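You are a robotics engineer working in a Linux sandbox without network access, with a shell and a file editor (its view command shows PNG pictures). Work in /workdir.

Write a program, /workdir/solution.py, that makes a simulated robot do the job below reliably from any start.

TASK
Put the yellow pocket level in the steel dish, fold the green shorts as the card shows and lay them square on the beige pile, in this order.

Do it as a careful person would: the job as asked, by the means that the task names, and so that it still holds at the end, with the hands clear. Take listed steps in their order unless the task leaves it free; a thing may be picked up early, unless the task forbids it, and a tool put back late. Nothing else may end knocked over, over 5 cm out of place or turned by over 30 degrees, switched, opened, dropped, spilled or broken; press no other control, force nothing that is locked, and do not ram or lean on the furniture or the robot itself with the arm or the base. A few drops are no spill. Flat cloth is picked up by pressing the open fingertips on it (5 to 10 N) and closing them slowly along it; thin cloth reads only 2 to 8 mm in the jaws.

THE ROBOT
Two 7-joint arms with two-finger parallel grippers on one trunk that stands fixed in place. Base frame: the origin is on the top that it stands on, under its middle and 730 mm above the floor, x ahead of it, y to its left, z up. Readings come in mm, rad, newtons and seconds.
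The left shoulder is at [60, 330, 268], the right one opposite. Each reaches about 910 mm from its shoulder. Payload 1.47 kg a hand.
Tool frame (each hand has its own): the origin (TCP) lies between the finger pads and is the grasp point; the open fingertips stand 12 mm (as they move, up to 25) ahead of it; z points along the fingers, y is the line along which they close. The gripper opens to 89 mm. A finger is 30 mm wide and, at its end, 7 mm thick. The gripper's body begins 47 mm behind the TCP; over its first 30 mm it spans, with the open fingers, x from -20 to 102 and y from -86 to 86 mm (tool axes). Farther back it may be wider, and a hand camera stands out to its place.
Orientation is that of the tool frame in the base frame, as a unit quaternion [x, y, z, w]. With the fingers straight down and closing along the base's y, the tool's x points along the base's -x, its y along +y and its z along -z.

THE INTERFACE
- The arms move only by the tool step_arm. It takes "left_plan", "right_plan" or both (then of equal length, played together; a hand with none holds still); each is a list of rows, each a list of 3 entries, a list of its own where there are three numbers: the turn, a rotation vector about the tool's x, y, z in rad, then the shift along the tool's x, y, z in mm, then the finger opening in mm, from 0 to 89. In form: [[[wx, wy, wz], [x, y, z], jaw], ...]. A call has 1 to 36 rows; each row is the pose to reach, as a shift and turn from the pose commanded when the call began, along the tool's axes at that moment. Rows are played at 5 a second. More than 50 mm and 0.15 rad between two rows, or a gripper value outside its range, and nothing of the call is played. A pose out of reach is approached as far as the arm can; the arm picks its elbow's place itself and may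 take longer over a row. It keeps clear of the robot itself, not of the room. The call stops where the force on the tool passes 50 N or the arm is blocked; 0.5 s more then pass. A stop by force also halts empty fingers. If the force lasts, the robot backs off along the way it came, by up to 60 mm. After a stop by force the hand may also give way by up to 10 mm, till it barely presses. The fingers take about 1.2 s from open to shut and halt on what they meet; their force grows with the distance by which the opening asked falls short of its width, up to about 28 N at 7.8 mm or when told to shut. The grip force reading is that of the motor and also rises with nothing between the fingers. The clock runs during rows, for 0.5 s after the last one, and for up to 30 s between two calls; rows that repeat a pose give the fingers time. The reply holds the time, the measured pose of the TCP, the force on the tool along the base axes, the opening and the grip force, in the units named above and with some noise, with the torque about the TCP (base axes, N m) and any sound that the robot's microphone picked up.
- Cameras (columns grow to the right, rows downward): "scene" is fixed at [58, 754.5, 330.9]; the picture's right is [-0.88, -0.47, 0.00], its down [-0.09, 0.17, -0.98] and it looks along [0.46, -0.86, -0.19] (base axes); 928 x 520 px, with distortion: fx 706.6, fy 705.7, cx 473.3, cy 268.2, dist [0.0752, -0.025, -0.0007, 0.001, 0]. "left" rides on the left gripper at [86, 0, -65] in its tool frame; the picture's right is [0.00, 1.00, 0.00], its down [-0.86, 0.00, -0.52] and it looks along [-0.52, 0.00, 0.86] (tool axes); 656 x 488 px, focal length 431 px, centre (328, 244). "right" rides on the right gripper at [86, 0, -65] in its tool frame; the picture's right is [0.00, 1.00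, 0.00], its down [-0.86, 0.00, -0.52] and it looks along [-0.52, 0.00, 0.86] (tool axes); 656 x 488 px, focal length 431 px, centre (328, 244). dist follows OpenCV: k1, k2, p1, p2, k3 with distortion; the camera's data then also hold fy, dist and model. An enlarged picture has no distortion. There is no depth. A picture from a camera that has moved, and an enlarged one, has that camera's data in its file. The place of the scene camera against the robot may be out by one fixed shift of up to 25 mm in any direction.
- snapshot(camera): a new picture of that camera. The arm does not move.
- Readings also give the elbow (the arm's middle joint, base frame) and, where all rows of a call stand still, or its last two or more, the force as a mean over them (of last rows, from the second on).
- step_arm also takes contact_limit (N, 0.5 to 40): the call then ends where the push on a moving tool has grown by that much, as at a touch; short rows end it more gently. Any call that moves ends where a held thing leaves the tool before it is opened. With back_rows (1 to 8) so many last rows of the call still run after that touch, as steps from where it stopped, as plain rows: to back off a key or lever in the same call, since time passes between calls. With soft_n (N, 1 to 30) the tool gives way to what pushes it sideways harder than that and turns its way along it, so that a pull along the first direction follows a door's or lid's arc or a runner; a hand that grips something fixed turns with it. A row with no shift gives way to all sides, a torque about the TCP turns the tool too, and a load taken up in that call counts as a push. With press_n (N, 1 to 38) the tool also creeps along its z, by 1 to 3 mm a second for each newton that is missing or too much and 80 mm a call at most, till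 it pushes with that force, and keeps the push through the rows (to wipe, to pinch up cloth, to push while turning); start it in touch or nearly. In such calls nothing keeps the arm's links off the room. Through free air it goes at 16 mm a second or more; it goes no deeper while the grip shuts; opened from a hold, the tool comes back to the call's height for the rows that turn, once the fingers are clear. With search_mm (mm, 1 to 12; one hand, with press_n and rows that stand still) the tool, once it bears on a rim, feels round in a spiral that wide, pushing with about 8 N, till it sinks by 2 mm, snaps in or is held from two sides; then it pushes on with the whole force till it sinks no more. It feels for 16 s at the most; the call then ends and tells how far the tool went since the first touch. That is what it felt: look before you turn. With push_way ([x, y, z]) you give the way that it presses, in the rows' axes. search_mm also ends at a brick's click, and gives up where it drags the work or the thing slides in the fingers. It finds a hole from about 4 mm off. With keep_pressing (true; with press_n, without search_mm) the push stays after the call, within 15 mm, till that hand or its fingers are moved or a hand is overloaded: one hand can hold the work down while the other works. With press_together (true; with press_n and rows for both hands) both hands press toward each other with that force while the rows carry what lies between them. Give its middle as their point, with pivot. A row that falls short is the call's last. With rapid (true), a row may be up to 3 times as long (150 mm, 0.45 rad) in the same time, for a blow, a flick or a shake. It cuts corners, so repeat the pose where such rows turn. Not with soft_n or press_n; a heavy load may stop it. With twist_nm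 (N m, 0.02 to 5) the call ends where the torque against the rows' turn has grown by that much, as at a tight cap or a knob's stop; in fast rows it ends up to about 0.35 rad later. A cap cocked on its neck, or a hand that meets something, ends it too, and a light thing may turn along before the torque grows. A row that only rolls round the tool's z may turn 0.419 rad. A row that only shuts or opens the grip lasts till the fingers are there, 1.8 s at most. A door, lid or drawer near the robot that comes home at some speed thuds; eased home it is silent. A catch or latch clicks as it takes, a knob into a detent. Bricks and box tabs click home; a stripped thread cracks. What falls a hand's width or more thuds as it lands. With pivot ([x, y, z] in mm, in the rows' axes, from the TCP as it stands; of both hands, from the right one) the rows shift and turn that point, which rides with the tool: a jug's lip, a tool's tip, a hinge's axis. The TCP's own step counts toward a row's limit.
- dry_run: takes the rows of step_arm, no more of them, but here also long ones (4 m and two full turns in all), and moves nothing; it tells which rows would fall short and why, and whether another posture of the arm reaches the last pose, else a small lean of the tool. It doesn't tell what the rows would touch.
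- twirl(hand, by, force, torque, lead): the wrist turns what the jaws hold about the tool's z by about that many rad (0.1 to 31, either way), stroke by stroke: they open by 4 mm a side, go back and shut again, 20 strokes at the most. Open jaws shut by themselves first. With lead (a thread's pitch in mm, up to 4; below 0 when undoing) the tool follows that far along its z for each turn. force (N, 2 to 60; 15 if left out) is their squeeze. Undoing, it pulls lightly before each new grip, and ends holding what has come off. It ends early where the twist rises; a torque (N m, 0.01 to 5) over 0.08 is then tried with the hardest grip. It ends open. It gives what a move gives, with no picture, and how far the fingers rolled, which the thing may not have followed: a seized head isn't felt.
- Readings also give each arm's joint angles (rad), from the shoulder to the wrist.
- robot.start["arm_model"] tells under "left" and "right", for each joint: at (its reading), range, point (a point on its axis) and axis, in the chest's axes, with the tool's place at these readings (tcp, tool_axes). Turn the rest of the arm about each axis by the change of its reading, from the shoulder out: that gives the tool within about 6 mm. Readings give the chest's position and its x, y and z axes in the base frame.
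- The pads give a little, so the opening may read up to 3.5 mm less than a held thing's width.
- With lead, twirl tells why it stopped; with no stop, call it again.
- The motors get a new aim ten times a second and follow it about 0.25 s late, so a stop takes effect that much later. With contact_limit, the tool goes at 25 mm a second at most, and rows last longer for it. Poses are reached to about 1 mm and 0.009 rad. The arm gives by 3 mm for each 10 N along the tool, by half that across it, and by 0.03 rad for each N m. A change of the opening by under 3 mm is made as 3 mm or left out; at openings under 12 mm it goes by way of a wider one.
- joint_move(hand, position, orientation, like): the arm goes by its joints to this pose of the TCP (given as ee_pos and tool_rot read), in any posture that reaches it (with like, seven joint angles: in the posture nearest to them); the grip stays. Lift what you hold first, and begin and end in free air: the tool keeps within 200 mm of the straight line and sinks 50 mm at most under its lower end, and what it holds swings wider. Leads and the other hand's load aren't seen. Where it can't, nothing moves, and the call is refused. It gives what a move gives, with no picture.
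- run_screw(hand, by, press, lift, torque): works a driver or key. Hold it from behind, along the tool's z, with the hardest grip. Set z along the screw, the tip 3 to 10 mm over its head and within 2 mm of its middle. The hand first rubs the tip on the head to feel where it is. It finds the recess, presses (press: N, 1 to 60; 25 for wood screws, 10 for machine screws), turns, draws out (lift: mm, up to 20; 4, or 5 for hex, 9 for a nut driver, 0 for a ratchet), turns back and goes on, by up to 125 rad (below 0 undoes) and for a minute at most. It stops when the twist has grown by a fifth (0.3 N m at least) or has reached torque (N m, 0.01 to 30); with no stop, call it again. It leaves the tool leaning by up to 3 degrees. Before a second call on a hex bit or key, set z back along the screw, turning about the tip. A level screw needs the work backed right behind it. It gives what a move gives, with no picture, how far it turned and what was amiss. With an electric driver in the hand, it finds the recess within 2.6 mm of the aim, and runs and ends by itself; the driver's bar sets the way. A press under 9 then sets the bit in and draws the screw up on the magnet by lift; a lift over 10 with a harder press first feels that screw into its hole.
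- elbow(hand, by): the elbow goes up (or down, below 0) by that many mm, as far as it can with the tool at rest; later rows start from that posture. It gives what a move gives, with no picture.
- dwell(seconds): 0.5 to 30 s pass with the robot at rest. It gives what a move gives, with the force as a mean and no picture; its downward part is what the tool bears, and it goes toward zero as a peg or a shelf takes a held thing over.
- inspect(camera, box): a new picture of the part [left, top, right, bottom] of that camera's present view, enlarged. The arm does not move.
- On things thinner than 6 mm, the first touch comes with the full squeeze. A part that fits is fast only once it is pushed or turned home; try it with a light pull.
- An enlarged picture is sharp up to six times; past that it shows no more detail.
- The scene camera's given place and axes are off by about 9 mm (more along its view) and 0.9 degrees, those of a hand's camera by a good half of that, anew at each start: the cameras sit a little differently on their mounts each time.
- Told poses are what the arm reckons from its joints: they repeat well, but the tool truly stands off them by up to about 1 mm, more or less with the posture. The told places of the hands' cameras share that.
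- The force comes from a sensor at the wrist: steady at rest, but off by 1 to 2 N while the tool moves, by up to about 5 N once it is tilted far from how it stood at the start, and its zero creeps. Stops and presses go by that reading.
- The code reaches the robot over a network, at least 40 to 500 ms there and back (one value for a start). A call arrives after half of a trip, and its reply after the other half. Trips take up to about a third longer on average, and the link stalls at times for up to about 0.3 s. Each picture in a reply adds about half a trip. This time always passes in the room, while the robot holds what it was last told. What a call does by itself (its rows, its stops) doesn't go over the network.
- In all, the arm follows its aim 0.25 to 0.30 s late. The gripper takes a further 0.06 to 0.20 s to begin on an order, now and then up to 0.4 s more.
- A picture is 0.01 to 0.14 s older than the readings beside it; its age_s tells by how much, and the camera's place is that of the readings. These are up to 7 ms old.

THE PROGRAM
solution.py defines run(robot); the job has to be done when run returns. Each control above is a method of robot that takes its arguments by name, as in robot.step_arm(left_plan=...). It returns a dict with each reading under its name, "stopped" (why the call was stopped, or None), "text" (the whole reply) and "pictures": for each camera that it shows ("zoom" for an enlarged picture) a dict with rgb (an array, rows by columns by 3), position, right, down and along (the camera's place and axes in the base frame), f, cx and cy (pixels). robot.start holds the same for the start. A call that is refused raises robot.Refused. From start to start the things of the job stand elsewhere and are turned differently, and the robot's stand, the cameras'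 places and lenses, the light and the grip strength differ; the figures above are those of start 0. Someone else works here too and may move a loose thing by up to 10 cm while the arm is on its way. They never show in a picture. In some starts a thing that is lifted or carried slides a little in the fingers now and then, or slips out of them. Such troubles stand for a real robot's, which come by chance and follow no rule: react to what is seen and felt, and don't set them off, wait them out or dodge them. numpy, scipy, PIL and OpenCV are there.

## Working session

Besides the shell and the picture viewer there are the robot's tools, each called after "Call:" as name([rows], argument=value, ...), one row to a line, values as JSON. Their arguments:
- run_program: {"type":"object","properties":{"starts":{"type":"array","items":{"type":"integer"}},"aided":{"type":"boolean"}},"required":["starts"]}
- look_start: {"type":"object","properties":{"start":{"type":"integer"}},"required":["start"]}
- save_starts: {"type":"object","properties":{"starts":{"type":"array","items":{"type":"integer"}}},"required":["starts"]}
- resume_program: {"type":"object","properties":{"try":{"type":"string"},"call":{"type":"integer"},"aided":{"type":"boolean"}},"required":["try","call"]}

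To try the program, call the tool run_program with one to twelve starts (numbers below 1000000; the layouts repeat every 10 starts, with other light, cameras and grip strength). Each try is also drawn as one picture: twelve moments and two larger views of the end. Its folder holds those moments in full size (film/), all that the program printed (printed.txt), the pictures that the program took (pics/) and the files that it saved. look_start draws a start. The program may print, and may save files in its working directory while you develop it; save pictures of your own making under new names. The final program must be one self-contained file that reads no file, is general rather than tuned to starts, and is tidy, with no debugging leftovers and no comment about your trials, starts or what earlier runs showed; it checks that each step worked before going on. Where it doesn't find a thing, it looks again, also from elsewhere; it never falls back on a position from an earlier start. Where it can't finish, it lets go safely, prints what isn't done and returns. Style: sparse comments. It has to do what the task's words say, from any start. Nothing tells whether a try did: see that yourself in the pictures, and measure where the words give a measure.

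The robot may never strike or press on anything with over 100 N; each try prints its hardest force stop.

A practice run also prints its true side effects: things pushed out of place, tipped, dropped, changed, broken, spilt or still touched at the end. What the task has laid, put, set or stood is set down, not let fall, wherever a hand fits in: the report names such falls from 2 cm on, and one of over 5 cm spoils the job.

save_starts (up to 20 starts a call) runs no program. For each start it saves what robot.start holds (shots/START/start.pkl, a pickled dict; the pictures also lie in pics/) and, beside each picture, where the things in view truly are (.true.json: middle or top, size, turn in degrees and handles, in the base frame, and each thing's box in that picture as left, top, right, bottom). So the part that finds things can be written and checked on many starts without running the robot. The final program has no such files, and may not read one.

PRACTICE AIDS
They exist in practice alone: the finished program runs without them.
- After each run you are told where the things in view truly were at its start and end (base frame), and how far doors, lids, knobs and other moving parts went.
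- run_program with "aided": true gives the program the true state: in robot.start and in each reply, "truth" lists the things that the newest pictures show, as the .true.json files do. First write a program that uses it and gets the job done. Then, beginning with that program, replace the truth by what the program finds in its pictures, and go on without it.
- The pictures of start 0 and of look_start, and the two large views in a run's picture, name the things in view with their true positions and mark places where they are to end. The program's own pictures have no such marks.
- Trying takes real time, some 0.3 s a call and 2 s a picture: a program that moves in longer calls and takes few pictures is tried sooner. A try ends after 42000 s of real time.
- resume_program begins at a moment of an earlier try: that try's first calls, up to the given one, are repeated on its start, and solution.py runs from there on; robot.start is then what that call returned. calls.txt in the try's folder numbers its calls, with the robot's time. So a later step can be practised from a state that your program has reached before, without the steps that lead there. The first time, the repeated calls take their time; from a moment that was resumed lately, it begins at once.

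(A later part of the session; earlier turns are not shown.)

Call:
run_program(starts=[6,16,26,36,46,56,66,76,86,96,106,116], aided=true)

```text
start 6: the program ran to its end; ended at 215 s after 104 calls; force stops 0; side effects: none; picture: runs/019_start6/film.png
truly, at the start (base frame, mm): yellow pocket level middle [276.0, -66.0, 16.0], turned -144.0 degrees; steel dish top [323.0, -267.0, 4.0], turned -109.0 degrees; green work shorts middle [302.0, 158.0, 27.0], its own corners (two of the hem, then the upper outer ends) [[271.0, 183.0, 1.0], [240.0, 81.0, 1.0], [432.0, 109.0, 2.0], [342.0, 224.0, 1.0]], the middle of its top edge [396.0, 256.0, 1.0], 24% lying open; steel dish middle [323.0, -267.0, 10.0], turned -109.0 degrees
truly, at the end (base frame, mm): yellow pocket level middle [324.0, -267.0, 20.0], turned 161.0 degrees; steel dish top [323.0, -267.0, 4.0], turned -109.0 degrees; green work shorts middle [154.0, 617.0, 41.0], its own corners (two of the hem, then the upper outer ends) [[302.0, 536.0, 10.0], [133.0, 422.0, 16.0], [228.0, 518.0, 34.0], [303.0, 632.0, 20.0]], the middle of its top edge [313.0, 654.0, 49.0], 34% lying open; folded beige shorts middle [126.0, 661.0, 24.0], turned -101.0 degrees; steel dish middle [323.0, -267.0, 10.0], turned -109.0 degrees; folded beige shorts middle [159.0, 608.0, 8.0], turned -105.0 degrees

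start 16: the program ran to its end; ended at 255 s after 115 calls; force stops 0; side effects: none; picture: runs/019_start16/film.png
truly, at the start (base frame, mm): yellow pocket level middle [276.0, -66.0, 16.0], turned -144.0 degrees; steel dish top [323.0, -267.0, 4.0], turned -109.0 degrees; green work shorts middle [302.0, 158.0, 27.0], its own corners (two of the hem, then the upper outer ends) [[271.0, 183.0, 1.0], [240.0, 81.0, 1.0], [432.0, 109.0, 2.0], [342.0, 224.0, 1.0]], the middle of its top edge [396.0, 256.0, 1.0], 24% lying open; steel dish middle [323.0, -267.0, 10.0], turned -109.0 degrees; folding card middle [570.0, 542.0, 130.0], turned -92.0 degrees
truly, at the end (base frame, mm): yellow pocket level middle [323.0, -268.0, 20.0], turned 161.0 degrees; steel dish top [323.0, -267.0, 4.0], turned -109.0 degrees; green work shorts middle [150.0, 621.0, 47.0], its own corners (two of the hem, then the upper outer ends) [[191.0, 635.0, 42.0], [190.0, 473.0, 44.0], [259.0, 556.0, 59.0], [299.0, 535.0, 40.0]], the middle of its top edge [323.0, 708.0, 36.0], 28% lying open; folded beige shorts middle [175.0, 610.0, 24.0], turned -105.0 degrees; folded beige shorts middle [162.0, 607.0, 8.0], turned -105.0 degrees; steel dish middle [323.0, -267.0, 10.0], turned -109.0 degrees

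start 26: the program ran to its end; ended at 241 s after 123 calls; force stops 2, the hardest at 74 N; side effects: finds dish tipped; pocket level on the floor; work shorts is still touched; pocket level was dropped, not set down; picture: runs/019_start26/film.png
truly, at the start (base frame, mm): yellow pocket level middle [276.0, -66.0, 16.0], turned -144.0 degrees; steel dish top [323.0, -267.0, 4.0], turned -109.0 degrees; green work shorts middle [302.0, 158.0, 27.0], its own corners (two of the hem, then the upper outer ends) [[271.0, 183.0, 1.0], [240.0, 81.0, 1.0], [432.0, 109.0, 2.0], [342.0, 224.0, 1.0]], the middle of its top edge [396.0, 256.0, 1.0], 24% lying open; steel dish middle [323.0, -267.0, 10.0], turned -109.0 degrees; folding card middle [570.0, 542.0, 130.0], turned -92.0 degrees
truly, at the end (base frame, mm): green work shorts middle [438.0, 31.0, 19.0], its own corners (two of the hem, then the upper outer ends) [[570.0, 273.0, 9.0], [504.0, -189.0, 33.0], [437.0, -63.0, 3.0], [238.0, 136.0, 8.0]], the middle of its top edge [281.0, 54.0, 1.0], 39% lying open; folding card middle [570.0, 542.0, 130.0], turned -92.0 degrees

start 36: the program ran to its end; ended at 214 s after 107 calls; force stops 0; side effects: none; picture: runs/019_start36/film.png
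truly, at the start (base frame, mm): yellow pocket level middle [276.0, -66.0, 16.0], turned -144.0 degrees; steel dish top [323.0, -267.0, 4.0], turned -109.0 degrees; green work shorts middle [302.0, 158.0, 27.0], its own corners (two of the hem, then the upper outer ends) [[271.0, 183.0, 1.0], [240.0, 81.0, 1.0], [432.0, 109.0, 2.0], [342.0, 224.0, 1.0]], the middle of its top edge [396.0, 256.0, 1.0], 24% lying open; steel dish middle [323.0, -267.0, 10.0], turned -109.0 degrees
truly, at the end (base frame, mm): yellow pocket level middle [318.0, -266.0, 20.0], turned 165.0 degrees; steel dish top [317.0, -266.0, 4.0], turned -105.0 degrees; green work shorts middle [168.0, 614.0, 45.0], its own corners (two of the hem, then the upper outer ends) [[313.0, 580.0, 41.0], [110.0, 490.0, 38.0], [317.0, 586.0, 74.0], [262.0, 591.0, 51.0]], the middle of its top edge [303.0, 743.0, 33.0], 32% lying open; folded beige shorts middle [182.0, 597.0, 24.0], turned -98.0 degrees; folded beige shorts middle [165.0, 594.0, 8.0], turned -101.0 degrees; steel dish middle [317.0, -266.0, 10.0], turned -105.0 degrees

start 46: the program ran to its end; ended at 247 s after 108 calls; force stops 1, the hardest at 53 N; side effects: none; picture: runs/019_start46/film.png
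truly, at the start (base frame, mm): yellow pocket level middle [276.0, -66.0, 16.0], turned -144.0 degrees; steel dish top [323.0, -267.0, 4.0], turned -109.0 degrees; green work shorts middle [302.0, 158.0, 27.0], its own corners (two of the hem, then the upper outer ends) [[271.0, 183.0, 1.0], [240.0, 81.0, 1.0], [432.0, 109.0, 2.0], [342.0, 224.0, 1.0]], the middle of its top edge [396.0, 256.0, 1.0], 24% lying open; steel dish middle [323.0, -267.0, 10.0], turned -109.0 degrees; folding card middle [570.0, 542.0, 130.0], turned -92.0 degrees
truly, at the end (base frame, mm): yellow pocket level middle [323.0, -266.0, 20.0], turned 161.0 degrees; steel dish top [323.0, -267.0, 4.0], turned -109.0 degrees; green work shorts middle [283.0, 77.0, 19.0], its own corners (two of the hem, then the upper outer ends) [[332.0, -36.0, 38.0], [131.0, 73.0, 2.0], [360.0, -68.0, 4.0], [355.0, 12.0, 9.0]], the middle of its top edge [277.0, -4.0, 13.0], 29% lying open; steel dish middle [323.0, -267.0, 10.0], turned -109.0 degrees

start 56: the program ran to its end; ended at 209 s after 104 calls; force stops 0; side effects: work shorts is still touched; picture: runs/019_start56/film.png
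truly, at the start (base frame, mm): yellow pocket level middle [276.0, -66.0, 16.0], turned -144.0 degrees; steel dish top [323.0, -267.0, 4.0], turned -109.0 degrees; green work shorts middle [302.0, 158.0, 27.0], its own corners (two of the hem, then the upper outer ends) [[271.0, 183.0, 1.0], [240.0, 81.0, 1.0], [432.0, 109.0, 2.0], [342.0, 224.0, 1.0]], the middle of its top edge [396.0, 256.0, 1.0], 24% lying open; folding card middle [570.0, 542.0, 130.0], turned -92.0 degrees; steel dish middle [323.0, -267.0, 10.0], turned -109.0 degrees
truly, at the end (base frame, mm): yellow pocket level middle [323.0, -268.0, 20.0], turned 161.0 degrees; steel dish top [323.0, -267.0, 4.0], turned -109.0 degrees; green work shorts middle [253.0, 475.0, 31.0], its own corners (two of the hem, then the upper outer ends) [[220.0, 715.0, 35.0], [134.0, 261.0, 15.0], [394.0, 330.0, 11.0], [331.0, 385.0, 3.0]], the middle of its top edge [438.0, 459.0, 1.0], 40% lying open; folded beige shorts middle [182.0, 597.0, 24.0], turned -98.0 degrees; steel dish middle [323.0, -267.0, 10.0], turned -109.0 degrees; folded beige shorts middle [165.0, 594.0, 8.0], turned -101.0 degrees

start 66: the program ran to its end; ended at 200 s after 87 calls; force stops 0; side effects: work shorts is still touched; picture: runs/019_start66/film.png
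truly, at the start (base frame, mm): yellow pocket level middle [276.0, -66.0, 16.0], turned -144.0 degrees; steel dish top [323.0, -267.0, 4.0], turned -109.0 degrees; green work shorts middle [302.0, 158.0, 27.0], its own corners (two of the hem, then the upper outer ends) [[271.0, 183.0, 1.0], [240.0, 81.0, 1.0], [432.0, 109.0, 2.0], [342.0, 224.0, 1.0]], the middle of its top edge [396.0, 256.0, 1.0], 24% lying open; steel dish middle [323.0, -267.0, 10.0], turned -109.0 degrees
truly, at the end (base frame, mm): yellow pocket level middle [322.0, -268.0, 20.0], turned 161.0 degrees; steel dish top [323.0, -267.0, 4.0], turned -109.0 degrees; green work shorts middle [504.0, 57.0, 15.0], its own corners (two of the hem, then the upper outer ends) [[527.0, 236.0, 29.0], [460.0, -157.0, 4.0], [601.0, 244.0, 11.0], [345.0, 119.0, 26.0]], the middle of its top edge [466.0, 179.0, 1.0], 30% lying open; steel dish middle [323.0, -267.0, 10.0], turned -109.0 degrees; folding card middle [570.0, 542.0, 130.0], turned -92.0 degrees

start 76: the program ran to its end; ended at 189 s after 90 calls; force stops 0; side effects: none; picture: runs/019_start76/film.png
truly, at the start (base frame, mm): yellow pocket level middle [276.0, -66.0, 16.0], turned -144.0 degrees; steel dish top [323.0, -267.0, 4.0], turned -109.0 degrees; green work shorts middle [302.0, 158.0, 27.0], its own corners (two of the hem, then the upper outer ends) [[271.0, 183.0, 1.0], [240.0, 81.0, 1.0], [432.0, 109.0, 2.0], [342.0, 224.0, 1.0]], the middle of its top edge [396.0, 256.0, 1.0], 24% lying open; steel dish middle [323.0, -267.0, 10.0], turned -109.0 degrees; folding card middle [570.0, 542.0, 130.0], turned -92.0 degrees
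truly, at the end (base frame, mm): yellow pocket level middle [323.0, -266.0, 20.0], turned 161.0 degrees; steel dish top [323.0, -267.0, 4.0], turned -109.0 degrees; green work shorts middle [409.0, 36.0, 15.0], its own corners (two of the hem, then the upper outer ends) [[384.0, 183.0, 50.0], [231.0, 1.0, 1.0], [537.0, -147.0, 20.0], [264.0, -9.0, 10.0]], the middle of its top edge [399.0, -75.0, 12.0], 39% lying open; steel dish middle [323.0, -267.0, 10.0], turned -109.0 degrees

start 86: the program ran to its end; ended at 175 s after 86 calls; force stops 0; side effects: none; picture: runs/019_start86/film.png
truly, at the start (base frame, mm): yellow pocket level middle [276.0, -66.0, 16.0], turned -144.0 degrees; green work shorts middle [302.0, 158.0, 27.0], its own corners (two of the hem, then the upper outer ends) [[271.0, 183.0, 1.0], [240.0, 81.0, 1.0], [432.0, 109.0, 2.0], [342.0, 224.0, 1.0]], the middle of its top edge [396.0, 256.0, 1.0], 24% lying open; steel dish middle [323.0, -267.0, 10.0], turned -109.0 degrees
truly, at the end (base frame, mm): yellow pocket level middle [323.0, -267.0, 20.0], turned 161.0 degrees; steel dish top [323.0, -267.0, 4.0], turned -109.0 degrees; green work shorts middle [472.0, -33.0, 14.0], its own corners (two of the hem, then the upper outer ends) [[457.0, 102.0, 2.0], [287.0, -190.0, 13.0], [648.0, -50.0, 15.0], [586.0, -56.0, 15.0]], the middle of its top edge [606.0, 97.0, 2.0], 40% lying open; steel dish middle [323.0, -267.0, 10.0], turned -109.0 degrees

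start 96: the program ran to its end; ended at 199 s after 86 calls; force stops 0; side effects: none; picture: runs/019_start96/film.png
truly, at the start (base frame, mm): yellow pocket level middle [276.0, -66.0, 16.0], turned -144.0 degrees; steel dish top [323.0, -267.0, 4.0], turned -109.0 degrees; green work shorts middle [302.0, 158.0, 27.0], its own corners (two of the hem, then the upper outer ends) [[271.0, 183.0, 1.0], [240.0, 81.0, 1.0], [432.0, 109.0, 2.0], [342.0, 224.0, 1.0]], the middle of its top edge [396.0, 256.0, 1.0], 24% lying open; steel dish middle [323.0, -267.0, 10.0], turned -109.0 degrees; folding card middle [570.0, 542.0, 130.0], turned -92.0 degrees
truly, at the end (base frame, mm): yellow pocket level middle [323.0, -267.0, 20.0], turned 161.0 degrees; steel dish top [323.0, -267.0, 4.0], turned -109.0 degrees; green work shorts middle [469.0, -40.0, 14.0], its own corners (two of the hem, then the upper outer ends) [[441.0, 107.0, 2.0], [295.0, -200.0, 9.0], [658.0, -17.0, 17.0], [606.0, -78.0, 3.0]], the middle of its top edge [602.0, 93.0, 4.0], 42% lying open; steel dish middle [323.0, -267.0, 10.0], turned -109.0 degrees

start 106: the program ran to its end; ended at 242 s after 108 calls; force stops 0; side effects: none; picture: runs/019_start106/film.png
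truly, at the start (base frame, mm): yellow pocket level middle [276.0, -66.0, 16.0], turned -144.0 degrees; steel dish top [323.0, -267.0, 4.0], turned -109.0 degrees; green work shorts middle [302.0, 158.0, 27.0], its own corners (two of the hem, then the upper outer ends) [[271.0, 183.0, 1.0], [240.0, 81.0, 1.0], [432.0, 109.0, 2.0], [342.0, 224.0, 1.0]], the middle of its top edge [396.0, 256.0, 1.0], 24% lying open; folding card middle [570.0, 542.0, 130.0], turned -92.0 degrees; steel dish middle [323.0, -267.0, 10.0], turned -109.0 degrees
truly, at the end (base frame, mm): yellow pocket level middle [323.0, -268.0, 20.0], turned 161.0 degrees; steel dish top [323.0, -267.0, 4.0], turned -109.0 degrees; green work shorts middle [176.0, 616.0, 44.0], its own corners (two of the hem, then the upper outer ends) [[140.0, 391.0, 9.0], [258.0, 528.0, 36.0], [253.0, 572.0, 74.0], [359.0, 635.0, 5.0]], the middle of its top edge [338.0, 706.0, 56.0], 37% lying open; folded beige shorts middle [182.0, 597.0, 24.0], turned -98.0 degrees; steel dish middle [323.0, -267.0, 10.0], turned -109.0 degrees; folded beige shorts middle [165.0, 594.0, 8.0], turned -101.0 degrees

start 116: the program ran to its end; ended at 172 s after 89 calls; force stops 0; side effects: none; picture: runs/019_start116/film.png
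truly, at the start (base frame, mm): yellow pocket level middle [276.0, -66.0, 16.0], turned -144.0 degrees; steel dish top [323.0, -267.0, 4.0], turned -109.0 degrees; green work shorts middle [302.0, 158.0, 27.0], its own corners (two of the hem, then the upper outer ends) [[271.0, 183.0, 1.0], [240.0, 81.0, 1.0], [432.0, 109.0, 2.0], [342.0, 224.0, 1.0]], the middle of its top edge [396.0, 256.0, 1.0], 24% lying open; steel dish middle [323.0, -267.0, 10.0], turned -109.0 degrees; folding card middle [570.0, 542.0, 130.0], turned -92.0 degrees
truly, at the end (base frame, mm): yellow pocket level middle [323.0, -267.0, 20.0], turned 161.0 degrees; steel dish top [323.0, -267.0, 4.0], turned -109.0 degrees; green work shorts middle [372.0, 34.0, 18.0], its own corners (two of the hem, then the upper outer ends) [[491.0, -12.0, 8.0], [87.0, 154.0, 2.0], [448.0, -57.0, 53.0], [572.0, 16.0, 4.0]], the middle of its top edge [504.0, 83.0, 21.0], 37% lying open; steel dish middle [323.0, -267.0, 10.0], turned -109.0 degrees
```

```bash
cd /workdir; ls dev; ls runs | tail -20; cat dev/mk.sh; wc -l dev/*.py
```

```text
base0.py
base1.py
base2.py
calib.py
col.py
devlib.py
e1.py
e10.py
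e2.py
e3.py
e4.py
e5.py
e6.py
e7.py
e8.py
e9.py
last_e5_solution.py
lay.py
lib9.py
mk.sh
model.py
mont.py
ortho.py
tcal.py
v1.py
variants.py
vis0.py
017_start46
017_start56
017_start6
017_start66
017_start76
017_start86
017_start96
018_start26
019_start106
019_start116
019_start16
019_start26
019_start36
019_start46
019_start56
019_start6
019_start66
019_start76
019_start86
019_start96
#!/bin/bash
# usage: mk.sh ghost(0/1) files...
g=$1; shift
cd /workdir/dev
cat "$@" > ../solution.py
if [ $g = 1 ]; then sed -i 's/^GHOST = False/GHOST = True/' ../solution.py; fi
python3 -c "import ast;ast.parse(open('/workdir/solution.py').read())" && echo ok
   208 dev/base0.py
   216 dev/base1.py
   255 dev/base2.py
    30 dev/calib.py
    20 dev/col.py
    55 dev/devlib.py
    18 dev/e1.py
   184 dev/e10.py
    25 dev/e2.py
    41 dev/e3.py
    58 dev/e4.py
   131 dev/e5.py
    15 dev/e6.py
   182 dev/e7.py
   200 dev/e8.py
   162 dev/e9.py
   443 dev/last_e5_solution.py
    43 dev/lay.py
   107 dev/lib9.py
     1 dev/model.py
    15 dev/mont.py
    23 dev/ortho.py
    25 dev/tcal.py
    15 dev/v1.py
     4 dev/variants.py
    36 dev/vis0.py
  2512 total
```

```bash
cd /workdir; cat dev/base2.py
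```

```text
import time, pickle
import cv2
import numpy as np
from scipy.optimize import least_squares
from scipy.spatial.transform import Rotation as Rot

np.set_printoptions(precision=1, suppress=True, linewidth=200)
HANDS = ("left", "right")
OTHER = {"left": "right", "right": "left"}
SIDE = {"left": 1.0, "right": -1.0}
CAMERA_AT = np.array([86.0, 0.0, -65.0])
CAMERA_TILT = 31.15


def turn(axis, deg):
    return Rot.from_euler(axis, deg, degrees=True).as_matrix()


def tool(heading, tilt=0.0, roll=0.0):
    """Fingers down with the camera on the `heading` side; `tilt` swings the fingertips toward that side."""
    return turn("z", heading) @ np.diag([1.0, -1.0, -1.0]) @ turn("y", tilt) @ turn("x", roll)


def swung(R, toward, deg):
    """R with the fingertips swung toward a level direction."""
    d = unit(toward)
    return Rot.from_rotvec(np.radians(deg) * np.array([d[1], -d[0], 0.0])).as_matrix() @ R


def wrap(deg):
    return (deg + 180.0) % 360.0 - 180.0


def unit(v):
    v = np.asarray(v, float)
    return v / (np.linalg.norm(v) + 1e-12)


def angle(v):
    return float(np.degrees(np.arctan2(v[1], v[0])))


def way(deg):
    return np.array([np.cos(np.radians(deg)), np.sin(np.radians(deg))])


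def at(xy, z):
    return np.array([xy[0], xy[1], z], float)


class Chain:
    def __init__(self, start, hand):
        m = start["arm_model"][hand]
        chest = np.array(start["chest position"], float)
        self.side = SIDE[hand]
        self.q0 = np.array(m["at"])
        self.range = np.array(m["range"])
        self.points = np.array(m["point"]) + chest
        self.axes = np.array([unit(a) for a in m["axis"]])
        self.tcp = np.array(m["tcp"]) + chest
        self.frame = Rot.from_matrix(np.array(m["tool_axes"]).T).as_matrix()
        self.shoulder = self.points[0]

    def forward(self, q):
        R, t = np.eye(3), np.zeros(3)
        turns = Rot.from_rotvec(self.axes * (q - self.q0)[:, None]).as_matrix()
        for Rj, p in zip(turns, self.points):
            t = t + R @ (p - Rj @ p)
            R = R @ Rj
        return R @ self.tcp + t, R @ self.frame

    def bearing(self, p):
        return angle(np.asarray(p)[:2] - self.shoulder[:2])

    def posture(self, p, R):
        """An elbow-up posture for a pose, and by how many mm it misses."""
        bearing = self.bearing(p - 200 * R[:, 2])
        level = Rot.align_vectors([[0, 0, -1.0]], [R[:, 2]])[0].as_matrix() @ R
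        spin = wrap(angle(level[:, 0]) - bearing)
        rest = np.array([-self.side * np.radians(bearing), 0.0, 0.0, 1.2, 0.0, 1.2, self.side * np.radians(spin)])
        lo, hi = self.range[:, 0] + 0.06, self.range[:, 1] - 0.06
        rest = np.clip(rest, lo + 0.01, hi - 0.01)
        pull = np.array([0.5, 0.02, 1.0, 0.02, 0.1, 0.02, 0.05])

        def miss(q):
            tp, tR = self.forward(q)
            return np.r_[tp - p, 300 * Rot.from_matrix(tR.T @ R).as_rotvec(), pull * (q - rest)]

        fit = least_squares(miss, rest, bounds=(lo, hi), max_nfev=60)
        return fit.x, float(np.linalg.norm(fit.fun[:6]))


class View:
    def __init__(self, pic):
        self.rgb = np.asarray(pic["rgb"])
        self.pos = np.array(pic["position"], float)
        self.R = np.array([pic["right"], pic["down"], pic["along"]], float)
        self.f, self.c = float(pic["f"]), np.array([pic["cx"], pic["cy"]], float) - 0.5

    def pixel(self, pts):
        q = (np.asarray(pts, float) - self.pos) @ self.R.T
        return q[..., :2] / np.maximum(q[..., 2:], 1e-3) * self.f + self.c

    def ray(self, px):
        d = (np.asarray(px, float) - self.c) / self.f
        return np.concatenate([d, np.ones_like(d[..., :1])], -1) @ self.R

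    def on_level(self, px, z=0.0):
        d = self.ray(px)
        return self.pos + d * (z - self.pos[2]) / d[..., 2:]


class Arms:
    FAR, NEAR = 632.0, 128.0

    def __init__(self, robot):
        self.robot = robot
        self.last = robot.start
        self.chain = {h: Chain(robot.start if "arm_model" in robot.start else MODEL, h) for h in HANDS}
        self.jaw = {h: float(np.clip(self.last[h + "_finger_gap"], 0, 89)) for h in HANDS}
        for h in HANDS:
            if self.jaw[h] < 17: self.jaw[h] = 0
            if self.jaw[h] > 87: self.jaw[h] = 89
        self.cmd = {h: self.measured(h) for h in HANDS}
        self.short = False

    def measured(self, h):
        return np.array(self.last[h + "_ee_pos"], float), Rot.from_quat(self.last[h + "_tool_rot"]).as_matrix()

    def pos(self, h):
        return self.cmd[h][0].copy()

    def rot(self, h):
        return self.cmd[h][1]

    def gap(self, h):
        return self.last[h + "_finger_gap"]

    def force(self, h):
        return np.array(self.last[h + "_force"], float)

    def excess(self, h, p, R):
        """By how much the wrist would be too far from (above 0) or too near to (below 0) the shoulder."""
        z = R[:, 2]
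        d = p - 247 * z - self.chain[h].shoulder
        along = d @ z
        far = np.hypot(along, np.linalg.norm(d - along * z) - 76) - self.FAR
        near = np.hypot(d[0], d[1]) - 76 * abs(z[2]) - self.NEAR + max(0.0, 0.15 * d[2])
        return far if far > 0 else min(near, 0.0)

    def lean(self, h, p, R):
        """The orientation nearest to R with which the arm reaches p."""
        sign = np.sign(self.excess(h, p, R))
        if sign == 0:
            return R
        out = p[:2] - self.chain[h].shoulder[:2]
        lo, hi = 0.0, 50.0
        for _ in range(8):
            mid = (lo + hi) / 2
            lo, hi = (mid, hi) if sign * self.excess(h, p, swung(R, out, sign * mid)) > 0 else (lo, mid)
        return swung(R, out, sign * hi)

    def rows(self, h, poses):
        p0, R0 = self.cmd[h]
        return [[Rot.from_matrix(R0.T @ R).as_rotvec().tolist(), (R0.T @ (p - p0)).tolist(), float(j)] for p, R, j in poses]

    def play(self, plans, **kw):
        n = max(len(v) for v in plans.values())
        for i in range(0, n, 36):
            self.last = self.robot.step_arm(**{h + "_plan": self.rows(h, v[i:i + 36]) for h, v in plans.items()}, **kw)
            self.short = "out of reach" in self.last["text"]
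            for h, v in plans.items():
                p, R, self.jaw[h] = v[i:i + 36][-1]
                self.cmd[h] = self.measured(h) if self.short or self.last["stopped"] or "press_n" in kw else (np.array(p, float), R)
            for l in self.last["text"].split("\n"):
                if "reach" in l or "sound" in l: print("   !!", l.replace("out of reach, approached as far as the arm can", "").replace("(1 is at the shoulder)", ""))
            if self.last["stopped"]:
                print("   stopped:", self.last["stopped"])
            if self.last["stopped"] or self.short:
                return False
        return True

    def path(self, goals, step=48.0, swing=0.14, hold=0):
        """Rows through a list of goals, each hand -> (position, rotation, jaw), where None keeps what is."""
        hands = sorted({h for g in goals for h in g})
        cur = {h: (*self.cmd[h], self.jaw[h]) for h in hands}
        out = {h: [] for h in hands}
        for goal in goals:
            nxt = {}
            for h in hands:
                g = (tuple(goal.get(h, ())) + (None,) * 3)[:3]
                p, R, j = (c if v is None else np.array(v, float) for c, v in zip(cur[h], g))
                nxt[h] = p, self.lean(h, p, R), j
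            rv = {h: Rot.from_matrix(cur[h][1].T @ nxt[h][1]).as_rotvec() for h in hands}
            n = max(1, *(int(np.ceil(max(np.linalg.norm(nxt[h][0] - cur[h][0]) / step, np.linalg.norm(rv[h]) / swing))) for h in hands))
            while True:
                leg = {h: [] for h in hands}
                for h in hands:
                    for t in np.arange(1, n + 1) / n:
                        p = cur[h][0] + t * (nxt[h][0] - cur[h][0])
                        R = self.lean(h, p, cur[h][1] @ Rot.from_rotvec(t * rv[h]).as_matrix())
                        leg[h].append((p, R, float(cur[h][2] + t * (nxt[h][2] - cur[h][2]))))
                worst = max(Rot.from_matrix(a[1].T @ b[1]).magnitude() for h in hands for a, b in zip([cur[h]] + leg[h], leg[h]))
                if worst <= swing * 1.04 or n > 80:
                    break
                n += 1 + n // 5
            for h in hands:
                out[h] += leg[h]
                cur[h] = leg[h][-1]
        return {h: v + [v[-1]] * hold for h, v in out.items()}

    def go(self, *goals, step=48.0, swing=0.14, hold=0, **kw):
        return self.play(self.path(goals, step, swing, hold), **kw)

    def to(self, h, p=None, R=None, jaw=None, **kw):
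        return self.go({h: (p, R, jaw)}, **kw)

    def jump(self, h, p, R):
        p = np.array(p, float)
        R = self.lean(h, p, R)
        q, miss = self.chain[h].posture(p, R)
        if miss > 3: print("   jump miss", miss)
        try:
            self.last = self.robot.joint_move(hand=h, position=p.tolist(), orientation=Rot.from_matrix(R).as_quat().tolist(), like=q.tolist())
        except self.robot.Refused as e:
            print("   refused", e)
            return False
        self.cmd[h] = self.measured(h)
        return True

    def look(self, cam):
        r = self.robot.snapshot(camera=cam)
        self.truth = r.get("truth")
        return View(r["pictures"][cam])

    def aim(self, eye, target, up=(0, 0, 1.0)):
        """Tool pose that puts the hand camera at eye, looking at target, on the `up` side of the hand."""
        along = unit(np.array(target, float) - eye)
        top = unit(np.array(up, float) - along * (along @ np.array(up, float)))
        R = np.array([top, np.cross(along, top), along]).T @ turn("y", CAMERA_TILT)
        return np.array(eye, float) - R @ CAMERA_AT, R

    def show(self, tag=""):
        print(tag, "t=%.1f real=%.0f" % (self.last["time_s"], time.time() - T0), *["| %s %s gap %.1f F %s" % (h[0], self.measured(h)[0].round().astype(int).tolist(), self.gap(h), self.force(h).round(1).tolist()) for h in HANDS])

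    def joints(self):
        print("   q", self.last["left_joint angles"], self.last["right_joint angles"])


def thing(truth, name):
    for t in truth or []:
        if name in t["name"]:
            return t

T0 = time.time()
```

```bash
cd /workdir; cat dev/vis0.py dev/lib9.py dev/variants.py
```

```text
def chroma(rgb):
    im = cv2.GaussianBlur(rgb.astype(np.float32), (0, 0), 1.0) + 6
    a, b, v = np.log(im[..., 0] / im[..., 1]), np.log(im[..., 2] / im[..., 1]), im.mean(-1)
    plain = (np.abs(a) < 0.25) & (np.abs(b) < 0.25) & (v < 250)
    plain &= v > np.percentile(v[plain], 60)
    return a - np.median(a[plain]), b - np.median(b[plain]), v / np.median(v[plain])


def green_of(view):
    a, b, v = chroma(view.rgb)
    return (-a - 0.4 * b > 0.1) & (a < -0.005) & (b < -0.09) & ((v > 0.2) | (b < -0.3))


def outline(view, z=6.0, near_to=None):
    m = cv2.morphologyEx(green_of(view).astype(np.uint8), cv2.MORPH_OPEN, np.ones((3, 3)))
    c = max(cv2.findContours(m, cv2.RETR_EXTERNAL, cv2.CHAIN_APPROX_NONE)[0], key=cv2.contourArea)[:, 0]
    P = view.on_level(c, z)[:, :2]
    s = np.r_[0, np.cumsum(np.linalg.norm(np.diff(np.vstack([P, P[:1]]), axis=0), axis=1))]
    t = np.arange(0, s[-1], 2.0)
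    P = np.stack([np.interp(t, s, np.r_[P[:, k], P[0, k]]) for k in (0, 1)], 1)
    return P if cv2.contourArea(P.astype(np.float32), True) > 0 else P[::-1]


def bends(P, k=12):
    a, b = P - np.roll(P, k, 0), np.roll(P, -k, 0) - P
    return np.degrees(np.arctan2(a[:, 0] * b[:, 1] - a[:, 1] * b[:, 0], (a * b).sum(1)))


def corner_near(P, q, toward, r=70):
    t = bends(P)
    i = int(np.argmax(np.where(np.linalg.norm(P - q, axis=1) < r, t, -999)))
    n = len(P)
    opts = [(unit(P[(i + s * 30) % n] - P[i]), s) for s in (1, -1)]
    d, s = max(opts, key=lambda o: o[0] @ unit(toward - P[i]))
    return P[i], d, s * np.array([-d[1], d[0]])
import builtins
_log = open("log.txt", "w")
def print(*a):
    builtins.print(*a, file=_log, flush=True)

GHOST = False

def tip(jaw):
    return 25 - 13 * (jaw / 89.0) ** 2

def tr(A, tag=""):
    g = thing(A.last.get("truth") or A.truth, "green")
    if g: print("   T", tag, "c", g["centre"], "own", g["own_corners"], "neck", g["neck"], "top", g["top_z"], "open", g["lies_open"])
    return g

def near(A, h, xy, heading, period=180):
    b = A.chain[h].bearing(xy)
    return b + (heading - b + period / 2) % period - period / 2

def level_aided(A, truth):
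    lv, dish = thing(truth, "level"), thing(truth, "dish")
    d = np.array((dish.get("top") or dish["centre"])[:2])
    for _ in range(5):
        p = np.array(lv["centre"][:2])
        if np.linalg.norm(p - d) < 40: return
        A.jump("right", at(p, 150), tool(near(A, "right", p, lv["yaw"])))
        A.look("right"); lv = thing(A.truth, "level") or lv; p = np.array(lv["centre"][:2])
        R = tool(near(A, "right", p, lv["yaw"]))
        A.go({"right": (at(p, 80), R, 60)}, {"right": (at(p, 29), R, 60)}, hold=1)
        A.to("right", jaw=0); A.show("level")
        R = tool(near(A, "right", d, dish["yaw"] + 90))
        ok = A.go({"right": (at(p, 64),)}, {"right": (at(d, 64), R)}, {"right": (at(d, 34),)}, step=30, hold=1)
        A.to("right", jaw=50); A.to("right", at(A.pos("right"), 200), jaw=60); A.show("level placed")
        A.look("right"); lv = thing(A.truth, "level") or lv
        dish = thing(A.truth, "dish") or dish; d = np.array((dish.get("top") or dish["centre"])[:2])

def low(z):
    return max(z, 130) if GHOST else z

def pinch(A, grips, press=8, rows=5, floor=0):
    """grips: hand -> (xy, R, jaw). Hands are already above."""
    if GHOST:
        A.go({h: (at(xy, 130), R, 0) for h, (xy, R, jaw) in grips.items()}); return
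    A.go({h: (at(xy, floor) - (tip(jaw) + 12) * R[:, 2], R, jaw) for h, (xy, R, jaw) in grips.items()}, step=40); A.show("low")
    A.play({h: [(A.pos(h), A.rot(h), j) for j in [jaw] * 2 + list(np.linspace(jaw, 0, rows + 1)[1:]) + [0]] for h, (xy, R, jaw) in grips.items()}, press_n=press); A.show("pinched")

class Pair:
    def __init__(self, A, headings, span=None):
        self.A = A
        d = A.pos("left")[:2] - A.pos("right")[:2]
        self.span, self.axis = span or np.linalg.norm(d), angle(d)
        self.mid = (A.pos("left")[:2] + A.pos("right")[:2]) / 2
        self.delta = headings

    def pose(self, mid, z, axis, toward=(1, 0), by=0):
        return {h: (at(np.array(mid) + SIDE[h] * self.span / 2 * way(axis), low(z)), swung(tool(axis + self.delta[h]), toward, by)) for h in HANDS}

    def tauten(self, mid, z, axis, most, want=2.0):
        A = self.A
        for _ in range(5):
            t = (A.force("right") - A.force("left"))[:2] @ way(axis) / 2
            if t > want or self.span >= most or GHOST: break
            self.span = min(most, self.span + (20 if t < 1 else 8))
            A.go(self.pose(mid, z, axis)); A.show("span %d" % self.span)

def release(A, hands, jaw=40, up=120, back=(0, 0)):
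    A.go(*[{h: (None, None, jaw) for h in hands}] * 3, {h: (A.pos(h) - 50 * A.rot(h)[:, 2],) for h in hands}, {h: (A.pos(h) + at(back, up), None, 89) for h in hands}); A.show("free")

def park(A, h):
    A.jump(h, [280, SIDE[h] * 380, 400], tool(0))

def overview(A, xy, tag, z=660, h="left", alone=False):
    if not alone: park(A, OTHER[h])
    A.jump(h, *A.aim(at(xy, z), at(xy, 0), (1, 0, 0)))
    v = A.look(h); tr(A, tag)
    cv2.imwrite(tag + ".png", rectified(v, xy, 0, 350, 1.0)[:, :, ::-1])
    return v

def rectified(view, centre, theta, half, mm, z=8.0, image=None):
    s = np.arange(half, -half, -mm)
    U, V = np.meshgrid(s, s, indexing="ij")
    P = np.array(centre[:2]) + U[..., None] * way(theta) + V[..., None] * way(theta + 90)
    px = view.pixel(np.dstack([P, np.full_like(U, z)])).astype(np.float32)
    return cv2.remap(view.rgb if image is None else image, px[..., 0], px[..., 1], cv2.INTER_LINEAR)

def corner_at(P, i):
    n = len(P)
    return P[i], unit(P[(i + 25) % n] - P[(i + 4) % n]), unit(P[(i - 25) % n] - P[(i - 4) % n])

def corner_by(P, q, r=40):
    return corner_at(P, int(np.argmax(np.where(np.linalg.norm(P - q, axis=1) < r, bends(P), -999))))

def extreme(P, d):
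    return corner_by(P, P[np.argmax(P @ way(d))], 25)

def perp(v):
    return np.array([-v[1], v[0]])

def seam_grips(first, last, along, inset):
    """Two corners of an edge, taken counter-clockwise: the points to pinch and the edge's way at each."""
    e = unit(last[0] - first[0])
    out = []
    for T, d, s in ((first[0], first[1], 1), (last[0], -last[2], -1)):
        d = d if d @ e > 0.75 else e
        out.append((T + s * along * d + inset * perp(d), angle(d)))
    return out

VARIANT = {(366.7, -138.5, 328.6): 0, (373.2, -119.3, 308.5): 1, (369.6, -129.0, 351.6): 2, (424.3, -184.7, 308.6): 3, (373.1, -118.9, 361.2): 4, (379.3, -97.3, 331.0): 5, (369.0, -130.2, 304.6): 6, (362.2, -149.5, 343.1): 7, (428.8, -173.7, 256.4): 8, (431.4, -166.7, 281.4): 9, (373.7, -118.9, 358.3): 10, (426.4, -180.1, 278.6): 11}
def variant(robot):
    p = np.array(robot.start['right_ee_pos'])
    return VARIANT[min(VARIANT, key=lambda k: np.linalg.norm(p - k))]
```

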